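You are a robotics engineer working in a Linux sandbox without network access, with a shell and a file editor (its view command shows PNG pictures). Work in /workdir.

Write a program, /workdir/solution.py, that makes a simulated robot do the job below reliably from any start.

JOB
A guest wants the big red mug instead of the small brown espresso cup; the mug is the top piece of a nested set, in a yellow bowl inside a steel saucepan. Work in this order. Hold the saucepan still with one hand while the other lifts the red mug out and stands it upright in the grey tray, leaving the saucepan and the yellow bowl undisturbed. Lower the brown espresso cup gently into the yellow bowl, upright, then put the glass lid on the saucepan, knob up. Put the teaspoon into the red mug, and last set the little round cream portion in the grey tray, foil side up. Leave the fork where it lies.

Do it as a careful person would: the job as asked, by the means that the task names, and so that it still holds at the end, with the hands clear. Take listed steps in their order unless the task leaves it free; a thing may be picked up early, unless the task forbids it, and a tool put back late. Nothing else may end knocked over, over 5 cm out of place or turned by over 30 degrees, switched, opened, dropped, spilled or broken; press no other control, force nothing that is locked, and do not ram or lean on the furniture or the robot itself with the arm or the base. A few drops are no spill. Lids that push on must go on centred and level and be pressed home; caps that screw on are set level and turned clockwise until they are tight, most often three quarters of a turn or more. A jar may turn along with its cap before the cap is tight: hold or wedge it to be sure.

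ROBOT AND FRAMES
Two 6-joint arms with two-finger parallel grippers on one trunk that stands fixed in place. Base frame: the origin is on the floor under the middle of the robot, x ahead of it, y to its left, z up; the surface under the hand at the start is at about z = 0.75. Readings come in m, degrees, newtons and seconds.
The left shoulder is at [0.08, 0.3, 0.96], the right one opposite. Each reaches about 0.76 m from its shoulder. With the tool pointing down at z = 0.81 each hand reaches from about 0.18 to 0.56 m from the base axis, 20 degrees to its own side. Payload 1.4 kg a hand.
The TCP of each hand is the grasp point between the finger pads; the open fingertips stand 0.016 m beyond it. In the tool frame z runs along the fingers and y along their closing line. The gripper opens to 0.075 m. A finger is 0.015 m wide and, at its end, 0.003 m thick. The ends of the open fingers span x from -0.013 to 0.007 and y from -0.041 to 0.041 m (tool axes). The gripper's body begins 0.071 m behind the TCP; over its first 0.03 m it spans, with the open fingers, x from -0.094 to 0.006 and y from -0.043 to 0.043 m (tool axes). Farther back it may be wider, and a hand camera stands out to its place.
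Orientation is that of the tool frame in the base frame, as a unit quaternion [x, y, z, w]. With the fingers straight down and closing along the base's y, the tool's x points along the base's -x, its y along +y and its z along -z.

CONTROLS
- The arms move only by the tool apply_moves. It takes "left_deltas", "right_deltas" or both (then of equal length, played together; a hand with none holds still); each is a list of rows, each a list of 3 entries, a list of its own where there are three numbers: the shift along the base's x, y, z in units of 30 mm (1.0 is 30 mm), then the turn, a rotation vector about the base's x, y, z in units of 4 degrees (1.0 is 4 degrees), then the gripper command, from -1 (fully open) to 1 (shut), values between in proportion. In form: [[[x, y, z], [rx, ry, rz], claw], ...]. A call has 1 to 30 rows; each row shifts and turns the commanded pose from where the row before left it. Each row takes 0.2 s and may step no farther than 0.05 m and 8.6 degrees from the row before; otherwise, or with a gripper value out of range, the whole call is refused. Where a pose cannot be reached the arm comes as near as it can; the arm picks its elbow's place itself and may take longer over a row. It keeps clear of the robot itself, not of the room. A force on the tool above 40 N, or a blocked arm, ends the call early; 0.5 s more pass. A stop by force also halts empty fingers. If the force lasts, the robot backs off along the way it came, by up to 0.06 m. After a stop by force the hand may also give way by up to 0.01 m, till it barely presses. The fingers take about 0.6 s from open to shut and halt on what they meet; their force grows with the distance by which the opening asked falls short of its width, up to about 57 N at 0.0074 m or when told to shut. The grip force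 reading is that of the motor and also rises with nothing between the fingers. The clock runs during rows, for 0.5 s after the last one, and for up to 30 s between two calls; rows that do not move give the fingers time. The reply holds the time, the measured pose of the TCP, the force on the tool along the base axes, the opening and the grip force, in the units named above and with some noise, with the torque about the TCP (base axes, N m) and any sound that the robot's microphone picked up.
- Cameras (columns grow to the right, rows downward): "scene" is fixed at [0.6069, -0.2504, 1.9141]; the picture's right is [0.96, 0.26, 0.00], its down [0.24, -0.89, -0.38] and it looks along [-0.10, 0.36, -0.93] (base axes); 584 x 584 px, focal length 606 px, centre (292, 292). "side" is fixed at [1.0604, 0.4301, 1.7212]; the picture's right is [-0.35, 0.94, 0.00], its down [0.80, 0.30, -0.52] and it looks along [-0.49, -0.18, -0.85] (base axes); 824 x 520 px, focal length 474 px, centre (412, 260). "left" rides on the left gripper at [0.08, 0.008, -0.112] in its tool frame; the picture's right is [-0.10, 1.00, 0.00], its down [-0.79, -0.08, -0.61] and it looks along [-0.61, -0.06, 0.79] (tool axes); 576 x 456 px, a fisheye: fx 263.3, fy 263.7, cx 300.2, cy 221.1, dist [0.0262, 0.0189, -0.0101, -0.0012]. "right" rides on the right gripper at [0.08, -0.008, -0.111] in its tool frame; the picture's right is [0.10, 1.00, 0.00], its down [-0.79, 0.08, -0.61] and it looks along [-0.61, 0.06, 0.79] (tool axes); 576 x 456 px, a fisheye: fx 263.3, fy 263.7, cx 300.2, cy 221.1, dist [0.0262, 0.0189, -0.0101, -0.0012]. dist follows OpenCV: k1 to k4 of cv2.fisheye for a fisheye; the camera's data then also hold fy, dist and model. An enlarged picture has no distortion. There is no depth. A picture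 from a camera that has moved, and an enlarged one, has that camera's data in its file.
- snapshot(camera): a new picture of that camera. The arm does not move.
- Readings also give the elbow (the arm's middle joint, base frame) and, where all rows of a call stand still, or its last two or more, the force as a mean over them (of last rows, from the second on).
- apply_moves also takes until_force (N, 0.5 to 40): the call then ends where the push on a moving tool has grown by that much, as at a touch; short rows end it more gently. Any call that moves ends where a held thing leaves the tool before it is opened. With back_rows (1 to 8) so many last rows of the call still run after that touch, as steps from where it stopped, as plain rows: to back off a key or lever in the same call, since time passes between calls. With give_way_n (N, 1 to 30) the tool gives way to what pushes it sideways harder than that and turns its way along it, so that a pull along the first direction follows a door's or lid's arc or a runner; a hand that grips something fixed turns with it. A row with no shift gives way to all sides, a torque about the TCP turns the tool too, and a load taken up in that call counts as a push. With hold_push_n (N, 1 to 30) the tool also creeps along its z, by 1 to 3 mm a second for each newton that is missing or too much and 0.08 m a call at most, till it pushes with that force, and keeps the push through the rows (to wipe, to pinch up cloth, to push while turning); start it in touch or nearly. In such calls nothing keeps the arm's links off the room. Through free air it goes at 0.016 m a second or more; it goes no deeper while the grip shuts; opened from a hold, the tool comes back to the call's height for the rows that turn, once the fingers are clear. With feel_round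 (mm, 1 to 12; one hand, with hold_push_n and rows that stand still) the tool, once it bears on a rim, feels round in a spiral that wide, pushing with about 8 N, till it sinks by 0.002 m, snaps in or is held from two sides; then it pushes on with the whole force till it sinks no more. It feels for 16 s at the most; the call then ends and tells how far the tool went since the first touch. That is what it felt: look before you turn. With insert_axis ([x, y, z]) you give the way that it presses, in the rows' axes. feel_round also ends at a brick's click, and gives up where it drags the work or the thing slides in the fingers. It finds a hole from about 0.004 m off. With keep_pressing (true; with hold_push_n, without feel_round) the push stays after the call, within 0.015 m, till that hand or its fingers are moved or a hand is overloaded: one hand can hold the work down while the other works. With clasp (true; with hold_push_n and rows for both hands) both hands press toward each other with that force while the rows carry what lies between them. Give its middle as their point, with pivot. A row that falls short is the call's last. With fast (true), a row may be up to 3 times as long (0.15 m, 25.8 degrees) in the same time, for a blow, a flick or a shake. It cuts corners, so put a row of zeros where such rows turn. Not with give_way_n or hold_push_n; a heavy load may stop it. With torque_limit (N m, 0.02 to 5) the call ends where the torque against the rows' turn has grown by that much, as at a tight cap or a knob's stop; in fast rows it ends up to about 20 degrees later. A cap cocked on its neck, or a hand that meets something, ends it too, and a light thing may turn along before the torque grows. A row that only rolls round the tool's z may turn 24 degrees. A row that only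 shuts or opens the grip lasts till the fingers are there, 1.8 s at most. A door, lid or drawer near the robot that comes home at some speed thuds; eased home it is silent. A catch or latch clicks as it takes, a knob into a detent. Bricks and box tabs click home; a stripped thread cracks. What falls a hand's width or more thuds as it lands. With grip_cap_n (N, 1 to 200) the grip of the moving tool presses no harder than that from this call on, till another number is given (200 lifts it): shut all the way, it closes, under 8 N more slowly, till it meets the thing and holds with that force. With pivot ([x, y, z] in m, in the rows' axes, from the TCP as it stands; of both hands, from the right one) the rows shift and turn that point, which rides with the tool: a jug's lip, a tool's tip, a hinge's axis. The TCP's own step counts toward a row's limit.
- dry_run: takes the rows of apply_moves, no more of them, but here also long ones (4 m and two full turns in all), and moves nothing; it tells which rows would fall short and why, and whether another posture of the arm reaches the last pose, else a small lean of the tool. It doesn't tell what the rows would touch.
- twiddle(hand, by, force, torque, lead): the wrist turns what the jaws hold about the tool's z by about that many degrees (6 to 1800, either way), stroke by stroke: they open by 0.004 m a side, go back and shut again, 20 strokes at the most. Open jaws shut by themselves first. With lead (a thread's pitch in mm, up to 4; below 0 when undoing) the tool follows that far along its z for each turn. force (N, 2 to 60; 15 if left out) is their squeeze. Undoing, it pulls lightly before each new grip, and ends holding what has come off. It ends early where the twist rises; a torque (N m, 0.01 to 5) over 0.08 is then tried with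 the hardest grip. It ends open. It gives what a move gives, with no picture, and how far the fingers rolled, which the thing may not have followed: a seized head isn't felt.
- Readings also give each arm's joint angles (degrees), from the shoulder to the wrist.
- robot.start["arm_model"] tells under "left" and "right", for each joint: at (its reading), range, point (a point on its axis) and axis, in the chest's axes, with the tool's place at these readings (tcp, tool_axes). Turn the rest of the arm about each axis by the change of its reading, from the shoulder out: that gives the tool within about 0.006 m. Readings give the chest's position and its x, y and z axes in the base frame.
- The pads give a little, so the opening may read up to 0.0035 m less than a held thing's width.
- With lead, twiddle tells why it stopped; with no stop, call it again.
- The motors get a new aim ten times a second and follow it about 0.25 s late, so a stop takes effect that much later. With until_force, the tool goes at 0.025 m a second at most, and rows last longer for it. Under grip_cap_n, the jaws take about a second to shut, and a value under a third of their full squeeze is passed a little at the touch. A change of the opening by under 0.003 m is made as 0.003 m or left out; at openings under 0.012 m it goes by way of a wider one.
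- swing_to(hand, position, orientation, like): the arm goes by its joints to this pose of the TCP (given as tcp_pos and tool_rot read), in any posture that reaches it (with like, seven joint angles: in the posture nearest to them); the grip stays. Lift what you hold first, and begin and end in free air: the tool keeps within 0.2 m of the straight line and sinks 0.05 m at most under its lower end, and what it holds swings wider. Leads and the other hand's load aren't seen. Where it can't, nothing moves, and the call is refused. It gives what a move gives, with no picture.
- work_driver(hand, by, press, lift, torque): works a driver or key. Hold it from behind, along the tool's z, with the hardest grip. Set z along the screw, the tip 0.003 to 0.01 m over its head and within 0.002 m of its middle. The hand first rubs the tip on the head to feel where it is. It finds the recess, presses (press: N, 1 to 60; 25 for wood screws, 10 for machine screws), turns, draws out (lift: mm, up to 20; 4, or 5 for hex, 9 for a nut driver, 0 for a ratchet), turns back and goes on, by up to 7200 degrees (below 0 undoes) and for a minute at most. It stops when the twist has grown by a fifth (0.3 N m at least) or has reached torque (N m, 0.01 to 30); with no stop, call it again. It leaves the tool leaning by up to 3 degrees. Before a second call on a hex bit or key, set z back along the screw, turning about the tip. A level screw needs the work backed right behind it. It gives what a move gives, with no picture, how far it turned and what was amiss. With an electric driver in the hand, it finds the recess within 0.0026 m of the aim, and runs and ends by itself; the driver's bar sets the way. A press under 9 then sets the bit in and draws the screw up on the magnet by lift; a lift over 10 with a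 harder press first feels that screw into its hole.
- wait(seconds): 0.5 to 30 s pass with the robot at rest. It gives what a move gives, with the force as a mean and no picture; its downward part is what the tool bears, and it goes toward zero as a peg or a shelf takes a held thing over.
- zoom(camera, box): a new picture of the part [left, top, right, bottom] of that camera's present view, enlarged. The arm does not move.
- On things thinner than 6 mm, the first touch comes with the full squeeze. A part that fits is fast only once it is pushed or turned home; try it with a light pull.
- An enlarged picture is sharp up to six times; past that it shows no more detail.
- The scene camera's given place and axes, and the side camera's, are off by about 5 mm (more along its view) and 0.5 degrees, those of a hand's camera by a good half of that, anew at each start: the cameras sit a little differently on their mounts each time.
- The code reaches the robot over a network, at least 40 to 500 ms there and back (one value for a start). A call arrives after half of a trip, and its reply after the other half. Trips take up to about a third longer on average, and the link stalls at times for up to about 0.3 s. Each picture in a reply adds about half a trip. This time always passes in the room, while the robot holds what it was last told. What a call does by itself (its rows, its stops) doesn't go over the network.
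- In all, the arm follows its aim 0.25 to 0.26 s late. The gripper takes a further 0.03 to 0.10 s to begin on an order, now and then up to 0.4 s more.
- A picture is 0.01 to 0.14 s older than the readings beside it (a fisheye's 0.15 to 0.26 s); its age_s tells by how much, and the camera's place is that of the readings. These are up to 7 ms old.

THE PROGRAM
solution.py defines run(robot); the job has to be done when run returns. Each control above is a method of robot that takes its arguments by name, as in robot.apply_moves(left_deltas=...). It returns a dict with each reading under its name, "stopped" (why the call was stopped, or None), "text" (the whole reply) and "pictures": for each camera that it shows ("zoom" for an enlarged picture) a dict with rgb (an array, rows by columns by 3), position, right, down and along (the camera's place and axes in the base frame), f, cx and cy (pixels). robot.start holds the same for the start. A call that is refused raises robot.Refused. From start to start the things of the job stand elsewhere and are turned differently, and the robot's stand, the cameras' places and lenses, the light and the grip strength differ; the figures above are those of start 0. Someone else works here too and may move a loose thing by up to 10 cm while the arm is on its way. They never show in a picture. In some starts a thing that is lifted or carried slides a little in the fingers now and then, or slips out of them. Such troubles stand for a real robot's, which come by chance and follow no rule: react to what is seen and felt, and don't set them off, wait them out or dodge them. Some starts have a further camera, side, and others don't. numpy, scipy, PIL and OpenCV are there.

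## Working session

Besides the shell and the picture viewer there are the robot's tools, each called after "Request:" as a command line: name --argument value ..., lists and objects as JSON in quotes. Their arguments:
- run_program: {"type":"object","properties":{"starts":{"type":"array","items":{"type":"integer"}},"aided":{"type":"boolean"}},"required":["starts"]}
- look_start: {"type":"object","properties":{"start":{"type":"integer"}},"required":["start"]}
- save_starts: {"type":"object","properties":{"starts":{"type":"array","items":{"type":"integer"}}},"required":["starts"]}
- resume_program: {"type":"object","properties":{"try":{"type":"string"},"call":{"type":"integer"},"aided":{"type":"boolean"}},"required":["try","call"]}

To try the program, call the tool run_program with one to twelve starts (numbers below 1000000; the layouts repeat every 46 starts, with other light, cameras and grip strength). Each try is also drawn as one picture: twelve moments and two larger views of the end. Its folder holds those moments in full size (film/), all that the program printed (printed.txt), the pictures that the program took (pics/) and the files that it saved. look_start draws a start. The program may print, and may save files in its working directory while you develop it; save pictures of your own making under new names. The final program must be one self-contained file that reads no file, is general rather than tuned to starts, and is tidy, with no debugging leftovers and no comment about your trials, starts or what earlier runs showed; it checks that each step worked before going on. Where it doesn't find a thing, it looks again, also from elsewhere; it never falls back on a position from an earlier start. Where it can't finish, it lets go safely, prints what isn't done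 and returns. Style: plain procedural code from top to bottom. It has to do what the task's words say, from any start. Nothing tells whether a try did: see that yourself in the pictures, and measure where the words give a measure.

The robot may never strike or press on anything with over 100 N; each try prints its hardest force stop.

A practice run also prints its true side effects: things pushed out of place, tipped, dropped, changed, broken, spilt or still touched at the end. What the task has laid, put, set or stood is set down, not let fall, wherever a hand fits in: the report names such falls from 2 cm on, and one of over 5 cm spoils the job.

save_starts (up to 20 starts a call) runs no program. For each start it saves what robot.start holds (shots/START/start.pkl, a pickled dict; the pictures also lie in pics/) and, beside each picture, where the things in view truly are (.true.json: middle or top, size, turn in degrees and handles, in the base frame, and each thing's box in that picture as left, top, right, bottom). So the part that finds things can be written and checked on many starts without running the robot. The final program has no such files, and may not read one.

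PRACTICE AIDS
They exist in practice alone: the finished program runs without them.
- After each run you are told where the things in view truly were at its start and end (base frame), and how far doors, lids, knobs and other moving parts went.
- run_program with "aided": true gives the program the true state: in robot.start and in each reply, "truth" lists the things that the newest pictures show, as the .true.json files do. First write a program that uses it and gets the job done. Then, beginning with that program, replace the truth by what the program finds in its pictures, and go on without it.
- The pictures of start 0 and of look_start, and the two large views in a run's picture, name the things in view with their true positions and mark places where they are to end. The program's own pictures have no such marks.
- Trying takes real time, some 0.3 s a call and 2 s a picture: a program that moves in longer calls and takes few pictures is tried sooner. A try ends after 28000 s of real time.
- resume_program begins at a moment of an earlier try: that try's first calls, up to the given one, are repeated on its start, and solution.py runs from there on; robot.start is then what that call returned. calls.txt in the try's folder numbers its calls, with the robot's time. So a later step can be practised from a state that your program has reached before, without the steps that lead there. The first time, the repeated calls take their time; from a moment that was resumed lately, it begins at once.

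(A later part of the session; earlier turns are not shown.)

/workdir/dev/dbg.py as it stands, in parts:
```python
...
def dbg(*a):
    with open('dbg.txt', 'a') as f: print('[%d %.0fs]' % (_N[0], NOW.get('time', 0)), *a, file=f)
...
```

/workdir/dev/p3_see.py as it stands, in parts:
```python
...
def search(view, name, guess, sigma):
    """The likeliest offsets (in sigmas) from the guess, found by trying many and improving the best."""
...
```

Request:
run_program --starts '[34,117,82,69,49,88,38,40,41,43,44,45]' --aided true

```text
start 34: the program ran to its end; ended at 622 s after 299 calls; force stops 0; side effects: none; picture: runs/028_start34/film.png
truly, at the start (base frame, m): saucepan middle [0.467, 0.13, 0.799], turned 180.0 degrees; red mug middle [0.526, 0.13, 0.823], turned -180.0 degrees; spoon tray middle [0.501, -0.226, 0.764], turned 83.0 degrees; yellow bowl middle [0.544, 0.13, 0.785], turned -180.0 degrees; espresso cup middle [0.573, 0.456, 0.78], turned -12.0 degrees; saucepan lid middle [0.792, 0.352, 0.779], turned -34.0 degrees; teaspoon middle [0.29, 0.363, 0.755], turned 94.0 degrees; cream portion middle [0.346, -0.011, 0.759], turned -118.0 degrees; fork middle [0.75, -0.15, 0.756], turned -180.0 degrees
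truly, at the end (base frame, m): saucepan middle [0.467, 0.13, 0.799], turned 180.0 degrees; red mug middle [0.497, -0.191, 0.802], turned 134.0 degrees; spoon tray middle [0.501, -0.226, 0.764], turned 83.0 degrees; yellow bowl middle [0.547, 0.135, 0.785], turned -171.0 degrees; espresso cup middle [0.55, 0.15, 0.796], turned 31.0 degrees; saucepan lid middle [0.551, 0.129, 0.865], turned -65.0 degrees; teaspoon middle [0.519, -0.22, 0.818], turned 127.0 degrees; cream portion middle [0.427, -0.276, 0.763], turned 177.0 degrees

start 117: the program ran to its end; ended at 634 s after 350 calls; force stops 0; side effects: none; picture: runs/028_start117/film.png
truly, at the start (base frame, m): saucepan middle [0.467, 0.13, 0.799], turned 180.0 degrees; red mug middle [0.526, 0.13, 0.823], turned -180.0 degrees; spoon tray middle [0.458, -0.26, 0.764], turned 110.0 degrees; yellow bowl middle [0.544, 0.13, 0.785], turned -180.0 degrees; espresso cup middle [0.475, 0.43, 0.78], turned -53.0 degrees; saucepan lid middle [0.818, 0.35, 0.779], turned -11.0 degrees; teaspoon middle [0.315, 0.349, 0.755], turned 168.0 degrees; cream portion middle [0.413, -0.006, 0.759], turned 170.0 degrees; fork middle [0.75, -0.15, 0.756], turned -180.0 degrees
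truly, at the end (base frame, m): saucepan middle [0.467, 0.131, 0.799], turned 179.0 degrees; red mug middle [0.443, -0.226, 0.802], turned 150.0 degrees; spoon tray middle [0.458, -0.26, 0.764], turned 110.0 degrees; yellow bowl middle [0.549, 0.135, 0.785], turned 167.0 degrees; espresso cup middle [0.538, 0.149, 0.793], turned 171.0 degrees; saucepan lid middle [0.551, 0.129, 0.866], turned -37.0 degrees; teaspoon middle [0.471, -0.247, 0.817], turned 139.0 degrees; cream portion middle [0.416, -0.338, 0.763], turned 111.0 degrees
Trouble: the left hand does not see the cup where it was
Trouble: the lid is not between the fingers

start 82: the program ran to its end; ended at 536 s after 301 calls; force stops 0; side effects: none; picture: runs/028_start82/film.png
truly, at the start (base frame, m): saucepan middle [0.467, 0.13, 0.799], turned 180.0 degrees; red mug middle [0.526, 0.13, 0.823], turned -180.0 degrees; spoon tray middle [0.523, -0.245, 0.764], turned -171.0 degrees; yellow bowl middle [0.544, 0.13, 0.785], turned -180.0 degrees; espresso cup middle [0.51, 0.395, 0.78], turned -172.0 degrees; saucepan lid middle [0.808, 0.362, 0.779], turned 55.0 degrees; teaspoon middle [0.269, 0.48, 0.755], turned -47.0 degrees; cream portion middle [0.255, -0.012, 0.759], turned 40.0 degrees; fork middle [0.75, -0.15, 0.756], turned -180.0 degrees
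truly, at the end (base frame, m): saucepan middle [0.469, 0.13, 0.799], turned 179.0 degrees; red mug middle [0.525, -0.209, 0.802], turned 159.0 degrees; spoon tray middle [0.523, -0.245, 0.764], turned -171.0 degrees; yellow bowl middle [0.546, 0.13, 0.785], turned -177.0 degrees; espresso cup middle [0.525, 0.133, 0.795], turned 171.0 degrees; saucepan lid middle [0.552, 0.13, 0.865], turned 23.0 degrees; teaspoon middle [0.553, -0.23, 0.82], turned 146.0 degrees; cream portion middle [0.477, -0.323, 0.763], turned -69.0 degrees
Trouble: stopped in row 14 (left hand): the held thing left the tool; the commanded pose is now the measured one

start 69: the program ran to its end; ended at 737 s after 426 calls; force stops 0; side effects: none; picture: runs/028_start69/film.png
truly, at the start (base frame, m): saucepan middle [0.467, 0.13, 0.799], turned 180.0 degrees; red mug middle [0.526, 0.13, 0.823], turned -180.0 degrees; spoon tray middle [0.466, -0.259, 0.764], turned 177.0 degrees; yellow bowl middle [0.544, 0.13, 0.785], turned -180.0 degrees; espresso cup middle [0.533, 0.347, 0.78], turned -160.0 degrees; saucepan lid middle [0.804, 0.329, 0.779], turned 95.0 degrees; teaspoon middle [0.356, 0.303, 0.755], turned -59.0 degrees; cream portion middle [0.289, -0.031, 0.759], turned -161.0 degrees; fork middle [0.75, -0.15, 0.756], turned -180.0 degrees
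truly, at the end (base frame, m): saucepan middle [0.469, 0.131, 0.799], turned -180.0 degrees; red mug middle [0.451, -0.235, 0.802], turned 106.0 degrees; spoon tray middle [0.466, -0.259, 0.764], turned 177.0 degrees; yellow bowl middle [0.558, 0.132, 0.784], turned 172.0 degrees; espresso cup middle [0.562, 0.162, 0.792], turned 143.0 degrees; saucepan lid middle [0.553, 0.131, 0.866], turned 64.0 degrees; teaspoon middle [0.259, 0.32, 0.755], turned -87.0 degrees; cream portion middle [0.289, -0.031, 0.759], turned -161.0 degrees
Trouble: stopped in row 8 (right hand): the held thing left the tool; the commanded pose is now the measured one
Trouble: stopped in row 9 (left hand): the held thing left the tool; the commanded pose is now the measured one
Trouble: stopped in row 7 (left hand): the held thing left the tool; the commanded pose is now the measured one
Trouble: stopped in row 4 (left hand): the held thing left the tool; the commanded pose is now the measured one
Trouble: the left hand does not see the spoon where it was
Not done: put the teaspoon into the mug
Not done: set the cream portion in the tray

start 49: the program ran to its end; ended at 522 s after 299 calls; force stops 0; side effects: none; picture: runs/028_start49/film.png
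truly, at the start (base frame, m): saucepan middle [0.467, 0.13, 0.799], turned 180.0 degrees; red mug middle [0.526, 0.13, 0.823], turned -180.0 degrees; spoon tray middle [0.526, -0.116, 0.764], turned 3.0 degrees; yellow bowl middle [0.544, 0.13, 0.785], turned -180.0 degrees; espresso cup middle [0.468, 0.314, 0.78], turned -88.0 degrees; saucepan lid middle [0.804, 0.316, 0.779], turned 28.0 degrees; teaspoon middle [0.242, 0.351, 0.755], turned 118.0 degrees; cream portion middle [0.309, -0.086, 0.759], turned -32.0 degrees; fork middle [0.75, -0.15, 0.756], turned -180.0 degrees
truly, at the end (base frame, m): saucepan middle [0.467, 0.129, 0.799], turned -180.0 degrees; red mug middle [0.525, -0.085, 0.802], turned 145.0 degrees; spoon tray middle [0.526, -0.116, 0.764], turned 3.0 degrees; yellow bowl middle [0.547, 0.133, 0.785], turned 177.0 degrees; espresso cup middle [0.529, 0.141, 0.795], turned 172.0 degrees; saucepan lid middle [0.549, 0.129, 0.865], turned 8.0 degrees; teaspoon middle [0.555, -0.102, 0.817], turned 149.0 degrees; cream portion middle [0.474, -0.188, 0.763], turned -90.0 degrees

start 88: the program ran to its end; ended at 631 s after 313 calls; force stops 0; side effects: none; picture: runs/028_start88/film.png
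truly, at the start (base frame, m): saucepan middle [0.467, 0.13, 0.799], turned 180.0 degrees; red mug middle [0.526, 0.13, 0.823], turned -180.0 degrees; spoon tray middle [0.441, -0.269, 0.764], turned 120.0 degrees; yellow bowl middle [0.544, 0.13, 0.785], turned -180.0 degrees; espresso cup middle [0.572, 0.427, 0.78], turned -18.0 degrees; saucepan lid middle [0.8, 0.371, 0.779], turned -137.0 degrees; teaspoon middle [0.368, 0.399, 0.755], turned -50.0 degrees; cream portion middle [0.249, 0.053, 0.759], turned -60.0 degrees; fork middle [0.75, -0.15, 0.756], turned -180.0 degrees
truly, at the end (base frame, m): saucepan middle [0.467, 0.131, 0.799], turned 180.0 degrees; red mug middle [0.433, -0.257, 0.802], turned 155.0 degrees; spoon tray middle [0.442, -0.27, 0.764], turned 121.0 degrees; yellow bowl middle [0.55, 0.135, 0.784], turned 166.0 degrees; espresso cup middle [0.55, 0.167, 0.791], turned 52.0 degrees; saucepan lid middle [0.551, 0.13, 0.866], turned -166.0 degrees; teaspoon middle [0.464, -0.283, 0.82], turned 131.0 degrees; cream portion middle [0.418, -0.36, 0.763], turned -88.0 degrees

start 38: the program ran to its end; ended at 563 s after 268 calls; force stops 0; side effects: none; picture: runs/028_start38/film.png
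truly, at the start (base frame, m): saucepan middle [0.467, 0.13, 0.799], turned 180.0 degrees; red mug middle [0.526, 0.13, 0.823], turned -180.0 degrees; spoon tray middle [0.481, -0.233, 0.764], turned -121.0 degrees; yellow bowl middle [0.544, 0.13, 0.785], turned -180.0 degrees; espresso cup middle [0.464, 0.433, 0.78], turned -152.0 degrees; saucepan lid middle [0.765, 0.378, 0.779], turned -21.0 degrees; teaspoon middle [0.271, 0.344, 0.755], turned 137.0 degrees; cream portion middle [0.255, -0.014, 0.759], turned -77.0 degrees; fork middle [0.75, -0.15, 0.756], turned -180.0 degrees
truly, at the end (base frame, m): saucepan middle [0.47, 0.128, 0.799], turned -180.0 degrees; red mug middle [0.486, -0.2, 0.802], turned 135.0 degrees; spoon tray middle [0.481, -0.233, 0.764], turned -121.0 degrees; yellow bowl middle [0.548, 0.132, 0.785], turned -174.0 degrees; espresso cup middle [0.529, 0.145, 0.794], turned 152.0 degrees; saucepan lid middle [0.552, 0.128, 0.865], turned -51.0 degrees; teaspoon middle [0.511, -0.226, 0.818], turned 139.0 degrees; cream portion middle [0.395, -0.247, 0.763], turned 132.0 degrees

start 40: the program ran to its end; ended at 684 s after 400 calls; force stops 0; side effects: none; picture: runs/028_start40/film.png
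truly, at the start (base frame, m): saucepan middle [0.467, 0.13, 0.799], turned 180.0 degrees; red mug middle [0.526, 0.13, 0.823], turned -180.0 degrees; spoon tray middle [0.502, -0.155, 0.764], turned -159.0 degrees; yellow bowl middle [0.544, 0.13, 0.785], turned -180.0 degrees; espresso cup middle [0.526, 0.401, 0.78], turned -33.0 degrees; saucepan lid middle [0.8, 0.38, 0.779], turned -110.0 degrees; teaspoon middle [0.374, 0.341, 0.755], turned 37.0 degrees; cream portion middle [0.255, -0.087, 0.759], turned -93.0 degrees; fork middle [0.75, -0.15, 0.756], turned -180.0 degrees
truly, at the end (base frame, m): saucepan middle [0.467, 0.131, 0.799], turned 179.0 degrees; red mug middle [0.495, -0.123, 0.802], turned 159.0 degrees; spoon tray middle [0.502, -0.155, 0.764], turned -159.0 degrees; yellow bowl middle [0.551, 0.134, 0.784], turned 149.0 degrees; espresso cup middle [0.563, 0.166, 0.792], turned 48.0 degrees; saucepan lid middle [0.551, 0.129, 0.866], turned -141.0 degrees; teaspoon middle [0.524, -0.14, 0.819], turned 142.0 degrees; cream portion middle [0.475, -0.239, 0.763], turned 156.0 degrees
Trouble: stopped in row 6 (left hand): the held thing left the tool; the commanded pose is now the measured one
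Trouble: the left hand does not see the spoon where it was

start 41: the program ran to its end; ended at 653 s after 293 calls; force stops 0; side effects: none; picture: runs/028_start41/film.png
truly, at the start (base frame, m): saucepan middle [0.517, 0.13, 0.799], turned 180.0 degrees; red mug middle [0.576, 0.13, 0.823], turned -180.0 degrees; spoon tray middle [0.529, -0.228, 0.764], turned 23.0 degrees; yellow bowl middle [0.594, 0.13, 0.785], turned -180.0 degrees; espresso cup middle [0.497, 0.377, 0.78], turned 71.0 degrees; saucepan lid middle [0.695, 0.342, 0.779], turned -3.0 degrees; teaspoon middle [0.369, 0.321, 0.755], turned -124.0 degrees; cream portion middle [0.344, -0.068, 0.759], turned 125.0 degrees; fork middle [0.8, -0.15, 0.756], turned -180.0 degrees
truly, at the end (base frame, m): saucepan middle [0.517, 0.13, 0.799], turned 180.0 degrees; red mug middle [0.495, -0.212, 0.802], turned 166.0 degrees; spoon tray middle [0.529, -0.228, 0.764], turned 23.0 degrees; yellow bowl middle [0.603, 0.134, 0.785], turned 176.0 degrees; espresso cup middle [0.616, 0.155, 0.796], turned 53.0 degrees; saucepan lid middle [0.6, 0.131, 0.866], turned -21.0 degrees; teaspoon middle [0.529, -0.227, 0.818], turned 155.0 degrees; cream portion middle [0.503, -0.314, 0.763], turned 52.0 degrees
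Trouble: stopped in row 7 (right hand): the held thing left the tool; the commanded pose is now the measured one

start 43: the program ran to its end; ended at 659 s after 363 calls; force stops 0; side effects: none; picture: runs/028_start43/film.png
truly, at the start (base frame, m): saucepan middle [0.467, 0.13, 0.799], turned 180.0 degrees; red mug middle [0.526, 0.13, 0.823], turned -180.0 degrees; spoon tray middle [0.47, -0.226, 0.764], turned -5.0 degrees; yellow bowl middle [0.544, 0.13, 0.785], turned -180.0 degrees; espresso cup middle [0.36, 0.441, 0.78], turned -125.0 degrees; saucepan lid middle [0.799, 0.33, 0.779], turned 36.0 degrees; teaspoon middle [0.423, 0.331, 0.755], turned 5.0 degrees; cream portion middle [0.315, -0.091, 0.759], turned 168.0 degrees; fork middle [0.75, -0.15, 0.756], turned -180.0 degrees
truly, at the end (base frame, m): saucepan middle [0.466, 0.13, 0.799], turned 180.0 degrees; red mug middle [0.473, -0.199, 0.802], turned 150.0 degrees; spoon tray middle [0.47, -0.226, 0.764], turned -5.0 degrees; yellow bowl middle [0.544, 0.133, 0.785], turned -174.0 degrees; espresso cup middle [0.528, 0.143, 0.795], turned 145.0 degrees; saucepan lid middle [0.55, 0.129, 0.866], turned 7.0 degrees; teaspoon middle [0.502, -0.22, 0.817], turned 123.0 degrees; cream portion middle [0.408, -0.288, 0.763], turned 105.0 degrees
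Trouble: the left hand does not see the spoon where it was

start 44: the program ran to its end; ended at 505 s after 280 calls; force stops 0; side effects: none; picture: runs/028_start44/film.png
truly, at the start (base frame, m): saucepan middle [0.467, 0.13, 0.799], turned 180.0 degrees; red mug middle [0.526, 0.13, 0.823], turned -180.0 degrees; spoon tray middle [0.465, -0.293, 0.764], turned 152.0 degrees; yellow bowl middle [0.544, 0.13, 0.785], turned -180.0 degrees; espresso cup middle [0.467, 0.326, 0.78], turned 85.0 degrees; saucepan lid middle [0.773, 0.382, 0.779], turned -13.0 degrees; teaspoon middle [0.351, 0.448, 0.755], turned -94.0 degrees; cream portion middle [0.335, -0.08, 0.759], turned 29.0 degrees; fork middle [0.75, -0.15, 0.756], turned -180.0 degrees
truly, at the end (base frame, m): saucepan middle [0.47, 0.13, 0.799], turned 179.0 degrees; red mug middle [0.487, -0.268, 0.802], turned 136.0 degrees; spoon tray middle [0.465, -0.293, 0.764], turned 151.0 degrees; yellow bowl middle [0.55, 0.134, 0.785], turned -172.0 degrees; espresso cup middle [0.537, 0.148, 0.795], turned 139.0 degrees; saucepan lid middle [0.553, 0.13, 0.866], turned -43.0 degrees; teaspoon middle [0.512, -0.299, 0.819], turned 113.0 degrees; cream portion middle [0.409, -0.339, 0.763], turned -102.0 degrees

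start 45: the program ran to its end; ended at 480 s after 265 calls; force stops 0; side effects: none; picture: runs/028_start45/film.png
truly, at the start (base frame, m): saucepan middle [0.467, 0.13, 0.799], turned 180.0 degrees; red mug middle [0.526, 0.13, 0.823], turned -180.0 degrees; spoon tray middle [0.438, -0.191, 0.764], turned -134.0 degrees; yellow bowl middle [0.544, 0.13, 0.785], turned -180.0 degrees; espresso cup middle [0.553, 0.333, 0.78], turned -116.0 degrees; saucepan lid middle [0.777, 0.35, 0.779], turned 101.0 degrees; teaspoon middle [0.451, 0.352, 0.755], turned -66.0 degrees; cream portion middle [0.246, 0.029, 0.759], turned 60.0 degrees; fork middle [0.75, -0.15, 0.756], turned -180.0 degrees
truly, at the end (base frame, m): saucepan middle [0.467, 0.13, 0.799], turned 180.0 degrees; red mug middle [0.44, -0.168, 0.802], turned 154.0 degrees; spoon tray middle [0.438, -0.191, 0.764], turned -134.0 degrees; yellow bowl middle [0.549, 0.135, 0.785], turned 166.0 degrees; espresso cup middle [0.543, 0.159, 0.793], turned 122.0 degrees; saucepan lid middle [0.551, 0.13, 0.865], turned 71.0 degrees; teaspoon middle [0.467, -0.188, 0.818], turned 124.0 degrees; cream portion middle [0.421, -0.256, 0.763], turned 31.0 degrees
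```

```bash
cd /workdir; python3 dev/show.py runs/028*
```

```text
## 028_start117

=mug[19 16s] H r mug d4 q.49 7,7,-3/-2,4,0 #18; H r mug d10 q.86 17,11,-1/5,-10,0 #19;  mug [.459 -.24 .754] y153 t0 | bowl [.549 .135 .754] y170 t17; 
=cup[84 155s] L l cup d4 q.08 4,3,1/-0,0,0 #33; TROUBLE[92] left hand does not see cup where it was; L S cup d8 q.04 1,-2,0/-0,0,0 #38;  cup [.545 .417 .75] y-53 t0; 
=cup[105 189s] touched early 9.0 [-.7, 1.2, 5.0];  cup [.551 .147 .764] y171 t11; 
=lid[154 278s] TROUBLE[171] lid is not between fingers; 
=lid[183 328s] L l lid d4 q.63 7,1,3/0,0,0 #74;  lid [.76 .347 .75] y-11 t0; 
=lid[210 378s]  lid [.551 .129 .837] y-37 t0; 
=spoon[256 460s]  mug [.46 -.236 .754] y150 t0 | spoon [.471 -.247 .812] y139 t64; 
=cream[308 547s]  cream [.416 -.338 .753] y111 t0; END 629
## 028_start34

=mug[19 16s] H r mug d4 q.65 2,9,-1/1,4,0 #16;  mug [.51 -.205 .754] y134 t0 | bowl [.547 .135 .754] y-171 t15; 
=cup[86 173s]  cup [.539 .143 .766] y31 t6; 
=lid[130 266s]  lid [.731 .347 .75] y-34 t0; 
=lid[162 330s]  lid [.552 .128 .84] y-65 t0;  lid [.551 .129 .836] y-65 t0; 
=spoon[208 422s]  spoon [.519 -.22 .814] y127 t66; 
=cream[261 529s]  cream [.427 -.276 .753] y177 t0; END 615
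## 028_start38
L S cream d8 q.38 -1,-2,0/0,-0,0 #6; 
=mug[20 16s] H r mug d10 q.75 3,-1,1/-2,-7,0 #21;  mug [.5 -.214 .754] y136 t0 | bowl [.545 .133 .754] y-173 t15; 
=cup[87 175s]  cup [.539 .141 .765] y153 t6; 
=lid[131 269s] touched early 9.2 [.0, 1.0, 1.4]; lid off [4.8 -3.3 .];  lid [.555 .127 .839] y-51 t1 | pan [.553 .128 .75] y-180 t0;  lid [.551 .129 .839] y-51 t0;  lid [.552 .128 .836] y-51 t0 | cup [.54 .139 .764] y152 t7 | bowl [.548 .132 .754] y-174 t17; 
=spoon[178 366s] L l spoon d4 q.87 7,0,-2/-0,0,-0 #71;  spoon [.511 -.226 .814] y139 t66; 
=cream[227 466s]  cream [.395 -.247 .753] y132 t0; END 556
## 028_start40
L S cream d8 q.27 3,8,0/0,-0,0 #6;+ 
=mug[21 16s] L r mug d4 q.74 8,7,2/-1,1,0 #17;  mug [.513 -.13 .754] y159 t0 | bowl [.55 .134 .753] y149 t21; 
=cup[82 145s]  cup [.554 .156 .762] y48 t3; 
=lid[133 234s]  lid [.736 .373 .75] y-111 t0; 
=lid[159 282s]  lid [.55 .129 .837] y-141 t1; 
=spoon[200 355s] choose spoon [('left', (-8.52)), ('right', (-8.62))]; !![224] row 6 (left hand): held thing left tool; L S spoon d8 q.83 -8,2,-34/-0,0,0 #88;  spoon [.368 .342 .75] y37 t0; 
=spoon[235 408s] choose spoon [('left', (-1.7)), ('right', (-8.62))]; L l spoon d4 q.11 -3,0,-3/-0,1,-1 #90; TROUBLE[242] left hand does not see spoon where it was; L S spoon d8 q.21 -8,-4,0/0,-0,-2 #96;  spoon [.4 .39 .75] y37 t0; 
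=spoon[254 438s] choose spoon [('left', (-1.66)), ('right', (-8.62))]; L l spoon d8 q.53 -8,-4,-0/-0,0,1 #101; H l spoon d4 q.80 8,7,-9/-1,2,-1 #102;  spoon [.37 .428 .75] y-59 t0; 
=spoon[302 515s]  spoon [.524 -.14 .815] y142 t78; 
=cream[357 602s]  cream [.475 -.239 .753] y156 t0; END 680
## 028_start41

=mug[19 17s] !![51] row 7 (right hand): held thing left tool; L S mug d8 q.96 11,-19,-75/-2,6,-3 #16;  mug [.629 .133 .773] y-179 t7 | bowl [.606 .131 .754] y-174 t10; 
=mug[64 137s] H r mug d4 q.62 13,7,1/5,-8,-0 #25; H r mug d10 q.65 14,7,2/6,-9,0 #26;  mug [.514 -.217 .754] y166 t0 | bowl [.6 .135 .754] y176 t14; 
=cup[110 249s] H l cup d4 q.69 -2,-0,-11/1,2,-0 #44;  cup [.608 .144 .766] y53 t4 | bowl [.603 .134 .754] y176 t15; 
=lid[157 347s]  lid [.601 .131 .838] y-21 t0; 
=spoon[205 447s]  spoon [.529 -.227 .814] y155 t67; 
=cream[258 557s] put cream value -.33 [.499 -.314 .753] [-5. 50. 66. 60. 2. 48.];  cream [.503 -.314 .753] y52 t0; END 646
## 028_start43

=mug[19 16s] H r mug d10 q.78 5,1,-0/1,-7,0 #18;  mug [.49 -.209 .754] y150 t0 | bowl [.544 .133 .754] y-174 t14; 
=cup[85 155s] touched early 9.7 [4.1, -1.3, 6.6];  cup [.538 .136 .765] y145 t8; 
=lid[127 237s]  lid [.738 .326 .75] y37 t0; 
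=lid[157 292s]  lid [.55 .129 .837] y7 t0; 
=spoon[200 369s] choose spoon [('left', (-8.51)), ('right', (-8.62))]; L l spoon d4 q.05 0,3,0/0,0,0 #78; TROUBLE[207] left hand does not see spoon where it was; L S spoon d8 q.04 3,6,0/0,-0,1 #84;  spoon [.371 .406 .75] y7 t0; 
=spoon[219 400s] choose spoon [('left', (-8.51)), ('right', (-8.62))]; H l spoon d4 q.79 5,-10,-6/4,0,0 #91; touched early -9.0 [-3.0, -3.8, 6.5];  spoon [.356 .427 .75] y-61 t0; 
=spoon[268 481s]  spoon [.502 -.22 .812] y123 t65; 
=cream[325 580s]  cream [.408 -.288 .753] y105 t0; END 653
## 028_start44
L S cream d8 q.38 -2,-2,0/0,-0,0 #6;+ 
=mug[21 16s]  mug [.501 -.282 .754] y135 t0 | bowl [.546 .135 .754] y-172 t15; 
=cup[85 153s] touched early 9.1 [1.0, -2.4, 5.9];  cup [.544 .141 .765] y139 t9; 
=lid[130 234s] lid off [4. -2.1 .];  lid [.554 .128 .837] y-43 t0 | pan [.553 .129 .75] y179 t0;  lid [.554 .13 .838] y-43 t1;  cup [.547 .14 .765] y139 t10 | bowl [.55 .134 .754] y-172 t15; 
=spoon[180 320s]  spoon [.512 -.299 .815] y113 t69; 
=cream[237 421s]  cream [.409 -.339 .753] y-102 t0; END 500
## 028_start45

=mug[19 16s] H r mug d4 q.88 5,3,-1/3,-7,-0 #18;  mug [.458 -.176 .754] y154 t0 | bowl [.547 .135 .754] y164 t18; 
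=cup[79 144s]  cup [.55 .148 .763] y123 t9 | bowl [.55 .135 .754] y167 t18; 
=lid[127 229s]  lid [.551 .13 .836] y71 t0; 
=spoon[170 304s] L l mug d5 q.70 0,-8,3/-0,1,-0 #74;  spoon [.467 -.188 .814] y124 t67; 
=cream[223 392s] put cream value -.40 [.415 -.249 .753] [-2. 59. 59. 83. -14. 33.];  cream [.421 -.256 .753] y31 t0; END 475
## 028_start49

=mug[19 16s] H r mug d4 q.58 8,8,-1/-1,2,-0 #16;  mug [.541 -.096 .754] y145 t0 | bowl [.546 .133 .754] y177 t14; 
=cup[83 146s] touched early 10.3 [.2, -.2, 7.1];  cup [.542 .139 .765] y172 t8; 
=lid[126 224s]  lid [.74 .314 .75] y28 t0; 
=lid[153 273s] lid off [3.2 2.5 .];  lid [.553 .131 .842] y9 t1;  lid [.549 .128 .839] y8 t2;  lid [.549 .129 .836] y8 t0; 
=spoon[206 358s]  spoon [.555 -.102 .812] y149 t65; 
=cream[262 449s]  cream [.474 -.188 .753] y-90 t0; END 518
## 028_start69

=mug[19 16s] !![52] row 8 (right hand): held thing left tool; L S mug d8 q1.00 19,-12,-55/-5,1,-7 #16;  mug [.573 .141 .767] y158 t13 | bowl [.556 .13 .753] y171 t22; 
=mug[65 117s] H r mug d4 q.44 2,6,7/3,2,-0 #25; H r mug d10 q.75 19,20,2/12,-10,0 #26;  mug [.456 -.254 .754] y106 t0 | bowl [.556 .132 .753] y171 t22; 
=cup[115 220s] put cup value -.51 [.564 .152 .767] [-17. 51. 58. 47. -3. -6.];  pan [.552 .131 .75] y-180 t0 | cup [.571 .154 .762] y143 t6; 
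=lid[166 306s]  lid [.742 .327 .75] y94 t0; 
=lid[193 357s] !![211] row 9 (left hand): held thing left tool; L S lid d8 q.40 -13,-1,-66/-0,4,-0 #76;  lid [.739 .325 .75] y94 t0; 
=lid[226 414s]  lid [.553 .131 .837] y64 t0;  bowl [.558 .132 .753] y172 t21; 
=spoon[273 500s] !![303] row 7 (left hand): held thing left tool; L S spoon d8 q.19 13,20,-121/2,-0,0 #108;  spoon [.323 .377 .75] y-16 t0; 
=spoon[316 560s] choose spoon [('left', (-8.58)), ('right', (-8.62))]; H l spoon d4 q.90 7,-1,-7/-1,-5,-0 #114;  spoon [.322 .343 .75] y-80 t0; 
=spoon[367 641s] !![394] row 4 (left hand): held thing left tool; L S spoon d8 q.72 -3,21,-63/0,-1,-2 #132;  spoon [.323 .364 .75] y-84 t0; 
=spoon[405 697s] L l spoon d4 q.08 6,-0,0/0,0,-0 #134; TROUBLE[415] left hand does not see spoon where it was; L S spoon d8 q.07 -10,-4,0/0,-0,-2 #140;  spoon [.259 .32 .75] y-87 t0; END 728
## 028_start82
L S cream d8 q.41 -2,-2,0/0,-0,0 #6; 
=mug[20 16s]  mug [.543 -.216 .754] y159 t0; 
=cup[82 146s]  cup [.536 .132 .766] y171 t6; 
=lid[130 231s] !![144] row 14 (left hand): held thing left tool; L S lid d8 q.87 21,-0,8/-0,-1,0 #57;  lid [.778 .361 .75] y53 t0; 
=lid[156 278s] touched early 9.2 [-2.5, 1.3, 3.1]; lid off [4.9 -2.1 .];  lid [.555 .128 .84] y23 t1 | pan [.552 .129 .75] y179 t0;  lid [.552 .13 .837] y23 t0;  cup [.538 .131 .765] y171 t6 | bowl [.546 .13 .754] y-177 t15; 
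=spoon[207 363s]  spoon [.553 -.23 .816] y146 t80; 
=cream[262 454s]  cream [.477 -.323 .753] y-69 t0; END 531
## 028_start88

=mug[19 16s]  mug [.45 -.265 .754] y154 t0 | bowl [.547 .135 .753] y165 t22; 
=cup[88 174s]  cup [.54 .157 .761] y52 t10 | bowl [.549 .135 .753] y167 t22; 
=lid[140 276s]  lid [.739 .364 .75] y-137 t0; 
=lid[167 332s]  lid [.552 .129 .84] y-166 t0;  lid [.551 .13 .837] y-166 t0 | cup [.542 .157 .761] y52 t10; 
=spoon[214 424s]  spoon [.463 -.282 .816] y131 t71; 
=cream[271 532s] put cream value -.33 [.415 -.344 .753] [-15. 29. 104. 39. -28. -73.];  cream [.418 -.36 .753] y-88 t0; END 624
```

```bash
cd /workdir; sed -n '/===== spoon/,$p' runs/028_start69/dbg.txt | grep -v "LOOK S \(pan\|mug\|tray\|lid\|cream\|cup\)" | grep -v "travel" | cut -c1-170 | awk '!/drive/ || /contact/ || 1' | sed 's/bias \[[^]]*\] //' | head -130
```

```text
[273 500s] ===== spoon
[274 500s] choose spoon [('left', np.float64(1.1)), ('right', np.float64(-8.62))]
[274 500s] grip left spoon value 1.10 [  20.   20.  126.   31.   13. -101.]
[275 507s] jaws left 0.075 0.0745 0.1
[276 513s]  drive l 26 at [0.333 0.342 0.88 ] miss [-0.5 -0.8  1.1] [ 0.2 -0.3  0.3] elb 115 F [0.4, 1.3, 1.2] 
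[277 513s] LOOK l spoon doubt 0.014 q 0.91 [  1.9   0.5 -10. ] [-1.7  0.4  0.4] offset [-4.  3. -6.] #98
[278 515s] jaws left 0.03 0.0295 0.0
[278 515s] grip left spoon value 1.11 [  22.   24.  124.   30.   14. -100.]
[279 518s]  drive l 13 at [0.336 0.333 0.829] miss [ 0.9  0.9 -1.8] [-0.3  0.3 -0. ] elb 122 F [-1.6, -0.5, 2.4] 
[280 519s]  drive l 2 at [0.337 0.334 0.827] miss [-0.2 -0.3  1. ] [-0.1 -0.2  0.1] elb 121 F [-2.4, -2.6, 0.8] 
[281 519s] LOOK l spoon doubt 0.004 q 0.87 [-1.9  0.7 -0.3] [ 0.1  0.2 -0. ] offset [-7. -1.  5.] #99
[282 522s]  drive l 7 at [0.339 0.33  0.799] miss [ 0.5 -1.6 -0.7] [ 0.1 -0.1  0. ] elb 123 F [-0.3, 0.4, 0.8] 
[283 522s] LOOK l spoon doubt 0.004 q 0.81 [-1.2  0.4 -0. ] [-0.2 -0.   0.1] offset [-5. -1.  5.] #100
[284 525s]  drive l 7 at [0.341 0.325 0.784] miss [0.1 0.6 0.9] [-0.1  0.4  0.2] elb 125 F [-0.9, 0.5, 3.0] contact
[285 526s]  drive l 1 at [0.343 0.327 0.78 ] miss [-1.6 -0.8  0.3] [-0.   0.6 -0.1] elb 125 F [-0.8, -0.5, 2.6] contact
[286 527s]  drive l 1 at [0.343 0.327 0.776] miss [-2.  -0.8  0.3] [-0.   0.6 -0.1] elb 125 F [-0.4, 0.4, 2.0] contact
[287 528s]  drive l 1 at [0.344 0.327 0.774] miss [-3.  -1.3 -1. ] [-0.2  0.8 -0.1] elb 125 F [-0.1, 0.9, 2.3] contact
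[288 528s]  drive l 1 at [0.344 0.327 0.773] miss [-4.2 -1.3 -4.1] [-0.2  1.1 -0.1] elb 125 F [1.1, 2.9, 6.5] contact
[289 529s]  drive l 1 at [0.344 0.327 0.773] miss [-8.8 -3.3 -7.6] [-0.6  2.1 -0.1] elb 125 F [-0.5, 1.9, 8.8] contact
[290 530s]  drive l 1 at [0.343 0.327 0.772] miss [-13.6  -5.7 -10.7] [-0.7  3.4 -0.3] elb 125 F [-3.8, 2.8, 10.2] contact
[290 530s] touched early -12.8 [-3.8, 2.8, 10.2]
[291 532s]  drive l 4 at [0.345 0.326 0.778] miss [-2.4  0.6  0.4] [-0.3  0.7  0.2] elb 125 F [-1.5, -1.5, -0.8] 
[292 532s] LOOK l spoon doubt 0.008 q 0.86 [-1.5  0.2 -0.1] [0.  0.  0.8] offset [-4. -2.  2.] #101
[293 534s]  drive l 3 at [0.34  0.324 0.777] miss [ 1.7  1.5 -0.3] [ 0.5 -0.4  0. ] elb 125 F [1.2, 1.2, -1.7] 
[294 535s]  drive l 2 at [0.34  0.326 0.776] miss [ 1.1 -0.5  0.5] [-0.2 -0.  -0.2] elb 125 F [0.8, -0.6, -0.5] 
[295 536s]  drive l 3 at [0.342 0.325 0.772] miss [-0.3  0.5 -0.9] [ 0.2 -0.1  0.5] elb 125 F [-2.0, -1.0, 2.2] contact
[296 537s]  drive l 1 at [0.342 0.327 0.77 ] miss [-0.8 -0.9 -3. ] [0.2 0.1 0.1] elb 125 F [-1.7, -1.8, 5.2] contact
[297 538s]  drive l 1 at [0.342 0.326 0.769] miss [-5.9 -2.2 -6.6] [-0.   1.1  0.1] elb 125 F [-1.4, 0.4, 7.6] contact
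[298 538s]  drive l 1 at [0.342 0.326 0.769] miss [-11.2  -4.6  -9.9] [ 0.6  2.6 -0.3] elb 125 F [-4.0, -0.4, 9.7] contact
[298 538s] touched early -1.8 [-4.0, -0.4, 9.7]
[299 540s] jaws left 0 0.0108 59.0
[300 542s]  drive l 6 at [0.349 0.33  0.78 ] miss [-1.5 -0.7  0.9] [ 0.1 -0.1  0. ] elb 124 F [0.2, -0.3, -2.7] 
[301 544s]  drive l 8 at [0.347 0.329 0.809] miss [ 0.6  0.4 -0.3] [ 0.1 -0.1  0. ] elb 123 F [-0.1, -0.5, -3.3] 
[302 544s] HOLD l spoon doubt 0.004 q 0.85 [ 5.   4.1 -1.5] [-1.7 -0.  -1.3] offset [-2. -2.  2.] #102
[302 544s] put spoon value 0.40 [ 0.459 -0.264  0.834] [-56.  58.  56.   1.  -7.  -6.]
[303 547s] !! stopped in row 7 (left hand): the held thing left the tool; the commanded pose is now the measured one ['stopped in row 7 (left hand): the held thing left t
[303 547s] TROUBLE stopped in row 7 (left hand): the held thing left the tool; the commanded pose is now the measured one
[305 549s] jaws left 0.025 0.025 0.1
[306 552s]  drive l 12 at [0.344 0.332 0.948] miss [0.6 0.4 2.3] [-0.1 -0.4  0.1] elb 105 F [0.5, -0.2, -2.3] contact
[308 560s]  drive l 26 at [0.091 0.659 0.98 ] miss [-1.1  0.9  0.5] [ 0.2  0.  -0.2] elb 92 F [0.6, -1.3, 0.3] 
[314 560s] LOOK S spoon doubt 0.008 q 0.19 [  12.7   20.2 -120.7] [ 1.8 -0.   0.3] offset [ 47. -47.  -1.] #108
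[316 560s] LOOK S spoon doubt 0.008 q 0.89 [ 0.7 -0.1  0. ] [ 0.  -0.  -0.9] offset [-4.  3. -1.] #109
[316 560s] truth  | spoon [0.323 0.377 0.75 ] y-16 t0
[316 560s] ===== spoon
[317 560s] choose spoon [('left', np.float64(-8.58)), ('right', np.float64(-8.62))]
[317 560s] choose spoon [('left', np.float64(2.5)), ('right', np.float64(-7.24))]
[317 560s] grip left spoon value 2.50 [ 13.  28. 112.  45.  -2.  29.]
[318 571s] jaws left 0.075 0.0751 0.1
[319 577s]  drive l 24 at [0.303 0.386 0.882] miss [-0.6 -2.   0.2] [-0.2  0.   0.2] elb 100 F [-1.6, 0.0, 1.6] 
[320 577s] LOOK l spoon doubt 0.014 q 0.81 [ 2.9  1.5 -3.2] [0.5 0.7 0.9] offset [0. 0. 0.] #110
[321 579s] jaws left 0.03 0.0301 0.2
[321 579s] grip left spoon value 2.50 [ 13.  29. 110.  46.  -3.  28.]
[322 582s]  drive l 11 at [0.298 0.385 0.828] miss [ 1.7  0.5 -1.2] [ 0.  -0.2  0.5] elb 106 F [-1.0, 0.7, 1.7] 
[323 583s]  drive l 2 at [0.3   0.385 0.827] miss [-0.1  0.5  0.2] [ 0.1  0.3 -0.4] elb 106 F [-3.0, -0.7, 1.9] 
[324 583s] LOOK l spoon doubt 0.004 q 0.80 [-1.2 -0.5 -1.3] [-0.4 -0.8 -0.1] offset [-4. -0.  3.] #111
[325 586s]  drive l 7 at [0.299 0.386 0.797] miss [-0.6  0.   0.5] [ 0.  -0.3 -0.2] elb 109 F [-0.9, -0.1, 3.1] 
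[326 586s] LOOK l spoon doubt 0.004 q 0.81 [-0.8 -0.2 -1.3] [-0.5 -1.1  0.4] offset [-2. -0.  4.] #112
[327 589s]  drive l 7 at [0.297 0.386 0.784] miss [-0.1  0.4 -0.5] [-0.2 -0.   0.1] elb 112 F [2.3, 0.3, 0.3] contact
[328 590s]  drive l 1 at [0.297 0.386 0.78 ] miss [-0.1 -0.1 -1.4] [-0.2 -0.1  0.1] elb 112 F [0.5, -1.2, 2.7] contact
[329 590s]  drive l 1 at [0.297 0.386 0.776] miss [-0.2 -0.3 -0.5] [-0.2 -0.   0.1] elb 113 F [0.1, -0.1, 2.0] contact
[330 591s]  drive l 1 at [0.296 0.387 0.771] miss [ 0.3 -1.  -0.4] [-0.2  0.   0.1] elb 113 F [0.1, -1.2, 2.6] contact
[331 592s]  drive l 1 at [0.297 0.387 0.771] miss [ 0.2 -0.8 -3.8] [-0.3  0.  -0.1] elb 113 F [-0.9, 0.4, 4.1] contact
[332 593s]  drive l 1 at [0.296 0.388 0.771] miss [-1.4 -2.1 -7.4] [-0.5  0.4  0. ] elb 113 F [0.8, -1.4, 9.3] contact
[333 594s]  drive l 1 at [0.297 0.387 0.77 ] miss [ -3.6  -2.  -10.9] [-0.7  0.6  0.1] elb 113 F [-0.2, -0.1, 12.0] contact
[333 594s] touched early -12.9 [-0.2, -0.1, 12.0]
[334 595s]  drive l 4 at [0.296 0.387 0.775] miss [0.1 0.1 2.2] [-0.1 -0.1  0. ] elb 113 F [1.1, -0.3, -1.7] 
[335 595s] LOOK l spoon doubt 0.008 q 0.76 [-2.1  0.7 -0. ] [0.  0.  0.6] offset [-0. -0.  3.] #113
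[336 597s]  drive l 3 at [0.297 0.387 0.776] miss [-0.2 -0.7 -0.7] [-0.2  0.2  0.2] elb 113 F [2.5, 0.7, -0.7] 
[337 599s]  drive l 4 at [0.296 0.386 0.772] miss [ 1.2  0.1 -2.8] [ 0.1  0.4 -0.1] elb 114 F [-0.1, -0.6, 1.7] contact
[338 600s]  drive l 1 at [0.295 0.386 0.768] miss [ 1.6 -0.3 -3.2] [ 0.1  0.  -0.2] elb 113 F [-2.5, -0.3, 3.5] contact
[339 601s]  drive l 1 at [0.295 0.387 0.768] miss [ 0.2 -0.9 -6.9] [-0.   0.2 -0.2] elb 113 F [0.8, 0.3, 6.5] contact
[340 602s]  drive l 1 at [0.295 0.386 0.768] miss [ -1.6  -1.2 -10.5] [-0.5  0.2 -0.1] elb 113 F [-2.8, -1.1, 10.6] contact
[340 602s] touched early -1.4 [-2.8, -1.1, 10.6]
[341 602s] jaws left 0 0.0121 59.4
[342 604s]  drive l 6 at [0.295 0.388 0.779] miss [1.  0.2 0.2] [-0.2 -0.3  0. ] elb 113 F [0.2, 0.5, -2.1] 
[343 607s]  drive l 8 at [0.295 0.386 0.807] miss [0.7 1.4 0.5] [ 0.2 -0.   0.1] elb 111 F [-0.1, -0.6, -2.7] 
[344 607s] HOLD l spoon doubt 0.004 q 0.90 [ 7.4 -1.  -7.1] [-1.1 -5.3 -0.4] offset [ 2. -1.  3.] #114
[344 607s] put spoon value 2.08 [0.32 0.34 0.75] [ -1.  21. 121.  40. -10.  79.]
[345 613s]  drive l 18 at [0.316 0.369 0.838] miss [-0.7 -0.8 -0.9] [ 0.4  0.2 -0.7] elb 117 F [4.0, -0.3, -1.1] 
[346 614s]  drive l 2 at [0.315 0.367 0.829] miss [ 0.2  1.1 -1.3] [-0.2  0.1  0.6] elb 118 F [-1.6, 0.5, 2.1] 
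[347 614s] HOLD l spoon doubt 0.004 q 0.86 [-0.6 -1.3 -2.2] [-3.2 -1.  -0.1] offset [ 2. -1.  3.] #115
[347 614s] tilts spoon true 5 believed 3
[348 618s]  drive l 10 at [0.317 0.369 0.792] miss [-0.7 -1.3  0.9] [0.2 0.1 0.1] elb 119 F [1.2, 0.9, 2.1] 
[349 619s]  drive l 2 at [0.315 0.368 0.793] miss [ 1.  -0.3  0.2] [ 0.  -0.2 -0.2] elb 119 F [1.9, -0.3, -0.8] 
[350 620s]  drive l 6 at [0.318 0.367 0.782] miss [-1.4  1.5 -0.9] [-0.1  0.   0.2] elb 120 F [-1.4, 0.8, 1.8] contact
[351 621s]  drive l 1 at [0.317 0.367 0.778] miss [-0.9  1.2 -0.9] [ 0.3  0.4 -0.1] elb 120 F [-2.2, -1.0, 1.7] contact
[352 622s]  drive l 1 at [0.317 0.367 0.774] miss [-2.4  1.5 -0.7] [0.1 0.4 0.1] elb 120 F [-1.5, -1.4, 3.2] contact
[353 623s]  drive l 1 at [0.317 0.367 0.77 ] miss [-1.8  0.8 -0.9] [0.1 0.1 0. ] elb 120 F [-0.2, -0.3, 3.1] contact
[354 624s]  drive l 1 at [0.317 0.368 0.769] miss [-2.4 -0.  -3.9] [-0.2  0.4 -0. ] elb 120 F [0.7, -1.9, 5.4] contact
[355 625s]  drive l 1 at [0.317 0.369 0.768] miss [-6.4 -0.9 -7.2] [-0.7  1.1  0.1] elb 120 F [-2.3, -1.1, 8.6] contact
[355 625s] touched early -12.7 [-2.3, -1.1, 8.6]
[356 626s]  drive l 1 at [0.317 0.37  0.769] miss [-0.1  0.  -1. ] [-0.2 -0.1  0.1] elb 120 F [-0.6, -0.2, -1.1] contact
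[357 627s] jaws left 0.03 0.0299 0.1
[358 629s]  drive l 9 at [0.314 0.366 0.793] miss [-0.3  0.3  2.1] [-0.  -0.  -0.1] elb 119 F [0.0, -0.1, -2.3] 
[359 632s]  drive l 10 at [0.316 0.358 0.862] miss [-0.3  0.4  0.2] [-0.1  0.1 -0.1] elb 113 F [0.8, 0.4, -2.1] 
[361 641s]  drive l 37 at [0.092 0.661 0.983] miss [-2.1 -0.9 -3.1] [-0.2  0.2  0. ] elb 93 F [0.7, -1.4, -2.1] 
[367 641s] LOOK S spoon doubt 0.008 q 0.87 [-1.8  4.8 13. ] [-0.5  0.2 -0.5] offset [-3.  3. -1.] #121
[367 641s] truth  | spoon [0.322 0.343 0.75 ] y-80 t0
[367 641s] ===== spoon
[368 641s] choose spoon [('left', np.float64(1.25)), ('right', np.float64(-8.62))]
[368 641s] grip left spoon value 1.25 [ 29.  25. 119.  39.   8. -72.]
[369 649s] jaws left 0.075 0.0743 0.0
[370 655s]  drive l 23 at [0.313 0.379 0.88 ] miss [0.8 0.3 1.8] [-0.2 -0.3  0.1] elb 108 F [-0.7, -0.3, 1.7] 
[371 655s] LOOK l spoon doubt 0.014 q 0.89 [ 6.3  0.6 -4.4] [1.9 0.8 0.7] offset [ 2. -1.  3.] #122
[372 657s] jaws left 0.03 0.0301 0.2
[372 657s] grip left spoon value 1.24 [ 27.  25. 118.  39.   6. -75.]
[373 660s]  drive l 12 at [0.314 0.374 0.828] miss [ 0.6 -1.  -1. ] [0.2 0.2 0.3] elb 114 F [-0.6, 0.5, 1.3] 
[374 660s] LOOK l spoon doubt 0.004 q 0.90 [-1.3  3.3 -0.8] [-0.1 -0.  -0.3] offset [-6.  3.  6.] #123
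[375 663s]  drive l 7 at [0.316 0.368 0.798] miss [-0.7  0.6 -0.4] [ 0. -0.  0.] elb 116 F [-0.3, 0.3, 1.3] 
[376 663s] LOOK l spoon doubt 0.004 q 0.87 [-1.7  1.7  0.5] [-0.4 -0.1  0.2] offset [-5. -0.  7.] #124
[377 665s]  drive l 6 at [0.314 0.367 0.784] miss [1.8 0.  0.4] [-0.3  0.2 -0.2] elb 118 F [-0.7, -0.6, 1.0] contact
[378 666s]  drive l 1 at [0.314 0.366 0.779] miss [2.3 0.8 1.2] [ 0.2 -0.2  0. ] elb 118 F [-3.1, -1.2, 0.6] contact
[379 667s]  drive l 1 at [0.315 0.366 0.775] miss [0.8 0.4 1.2] [-0.3 -0.2 -0. ] elb 118 F [-2.2, -2.1, 2.9] contact
[380 668s]  drive l 1 at [0.318 0.367 0.773] miss [-2.1 -0.5 -1.4] [-0.2  0.7 -0.2] elb 118 F [0.0, -0.9, 1.1] contact
[381 669s]  drive l 1 at [0.318 0.367 0.773] miss [-3.7 -1.3 -4.7] [-0.2  1.2 -0.1] elb 118 F [-1.2, 0.0, 6.5] contact
[382 670s]  drive l 1 at [0.318 0.368 0.773] miss [-7.5 -4.2 -8.4] [-0.5  1.8 -0.2] elb 118 F [-0.2, 1.8, 10.3] contact
[382 670s] touched early -11.4 [-0.2, 1.8, 10.3]
[383 671s]  drive l 4 at [0.318 0.367 0.775] miss [0.3 1.  2.9] [0.2 0.  0. ] elb 118 F [-1.6, 0.9, -2.6] 
[384 671s] LOOK l spoon doubt 0.008 q 0.90 [-1.6  0.8 -0.1] [0.1 0.  0.5] offset [-3. -2.  2.] #125
[385 674s]  drive l 3 at [0.317 0.368 0.777] miss [-1.1 -0.8 -0.7] [-0.3  0.3 -0.3] elb 118 F [1.9, 1.8, -2.3] 
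[386 675s]  drive l 4 at [0.314 0.365 0.772] miss [ 2.3  1.4 -1.6] [ 0.2 -0.5  0.2] elb 118 F [0.1, -0.2, 1.0] contact
[387 676s]  drive l 1 at [0.315 0.366 0.769] miss [ 1.3  1.2 -3.2] [ 0.3 -0.4  0.1] elb 118 F [-1.4, -3.4, 2.4] contact
[388 677s]  drive l 1 at [0.315 0.366 0.769] miss [-2.6 -0.9 -6.8] [ 0.1  0.5 -0.1] elb 118 F [0.8, 0.8, 4.8] contact
[389 678s]  drive l 1 at [0.315 0.367 0.768] miss [-6.7 -3.9 -9.9] [-0.3  1.2 -0.1] elb 118 F [-0.5, 0.8, 10.6] contact
[389 678s] touched early -1.9 [-0.5, 0.8, 10.6]
[390 679s] jaws left 0 0.0106 58.9
[391 680s]  drive l 6 at [0.321 0.368 0.78 ] miss [0.3 0.1 0.3] [ 0.1 -0.4  0. ] elb 118 F [0.7, -0.6, -2.2] 
[392 683s]  drive l 8 at [0.32  0.367 0.808] miss [1.  0.8 0. ] [-0. -0. -0.] elb 116 F [-0.4, -0.3, -2.5] 
[393 683s] HOLD l spoon doubt 0.004 q 0.84 [ 4.   1.9 -3.7] [-0.6  0.8 -2.4] offset [-1. -3.  2.] #126
[393 683s] put spoon value 0.46 [ 0.461 -0.265  0.826] [-56.  62.  45.  13.  -7.  -8.]
```

```bash
cd /workdir; cat > /tmp/t17.py <<'E'
import re,glob
n=0;ns=0
for d in sorted(glob.glob('/workdir/runs/02[0-9]_*')):
    try: L=open(d+'/dbg.txt').read().split('\n')
    except: continue
    if not any('=====' in l for l in L): continue
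    n+=1; step=None; out=[]; lastd=None; grip=None
    for i,l in enumerate(L):
        if '=====' in l: step=l.split()[-1]
        if ' drive ' in l: lastd=l
        if 'TROUBLE' in l and ('left the tool' in l or 'slipped out' in l):
            nxt=[x for x in L[i:i+60] if 'LOOK S '+step in x]
            tr=[x for x in L[i:i+90] if 'truth' in x]
            m=re.search(r'q (\S+) \[(.*?)\]',nxt[0]) if nxt else None
            t=re.search(step+r' \[(.*?)\] y\S+ t(\d+)',tr[0]) if tr else None
            row=re.search(r'row (\d+)',l)
            out.append('%s(row %s dz %s z %s t%s)'%(step,row and row[1],m and m[2].split()[-1],t and t[1].split()[-1],t and t[2]))
    if out: ns+=1; print(d[-11:],' '.join(out))
print(n,ns)
E
python3 /tmp/t17.py
```

```text
021_start10 spoon(row 2 dz None z 0.75 t0) spoon(row 3 dz None z 0.75 t0)
/021_start5 spoon(row 5 dz None z 0.771 t18)
022_start10 spoon(row 6 dz None z 0.812 t100)
022_start22 spoon(row 5 dz None z 0.75 t0) spoon(row 5 dz None z 0.75 t0) spoon(row 5 dz None z 0.75 t0)
022_start33 lid(row 10 dz None z 0.75 t0)
022_start36 mug(row 8 dz None z 0.768 t14)
/024_start3 lid(row 17 dz None z 0.75 t0)
024_start33 mug(row 9 dz None z 0.765 t57)
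026_start12 mug(row 9 dz -57.5 z 0.772 t24)
/026_start9 lid(row 6 dz -144.9 z 0.75 t0)
027_start24 spoon(row 8 dz -37.5 z 0.75 t0) spoon(row 5 dz None z 0.807 t129)
027_start34 mug(row 9 dz -69.5 z 0.772 t18)
027_start35 lid(row 5 dz -138.6 z 0.75 t0)
028_start40 spoon(row 6 dz -34.1 z 0.75 t0)
028_start41 mug(row 7 dz -75.1 z 0.773 t7)
028_start69 mug(row 8 dz -54.7 z 0.767 t13) lid(row 9 dz -66.5 z 0.75 t0) spoon(row 7 dz -120.7 z 0.75 t0) spoon(row 4 dz -63.4 z 0.75 t0)
028_start82 lid(row 14 dz 7.5 z 0.75 t0)
58 17
```

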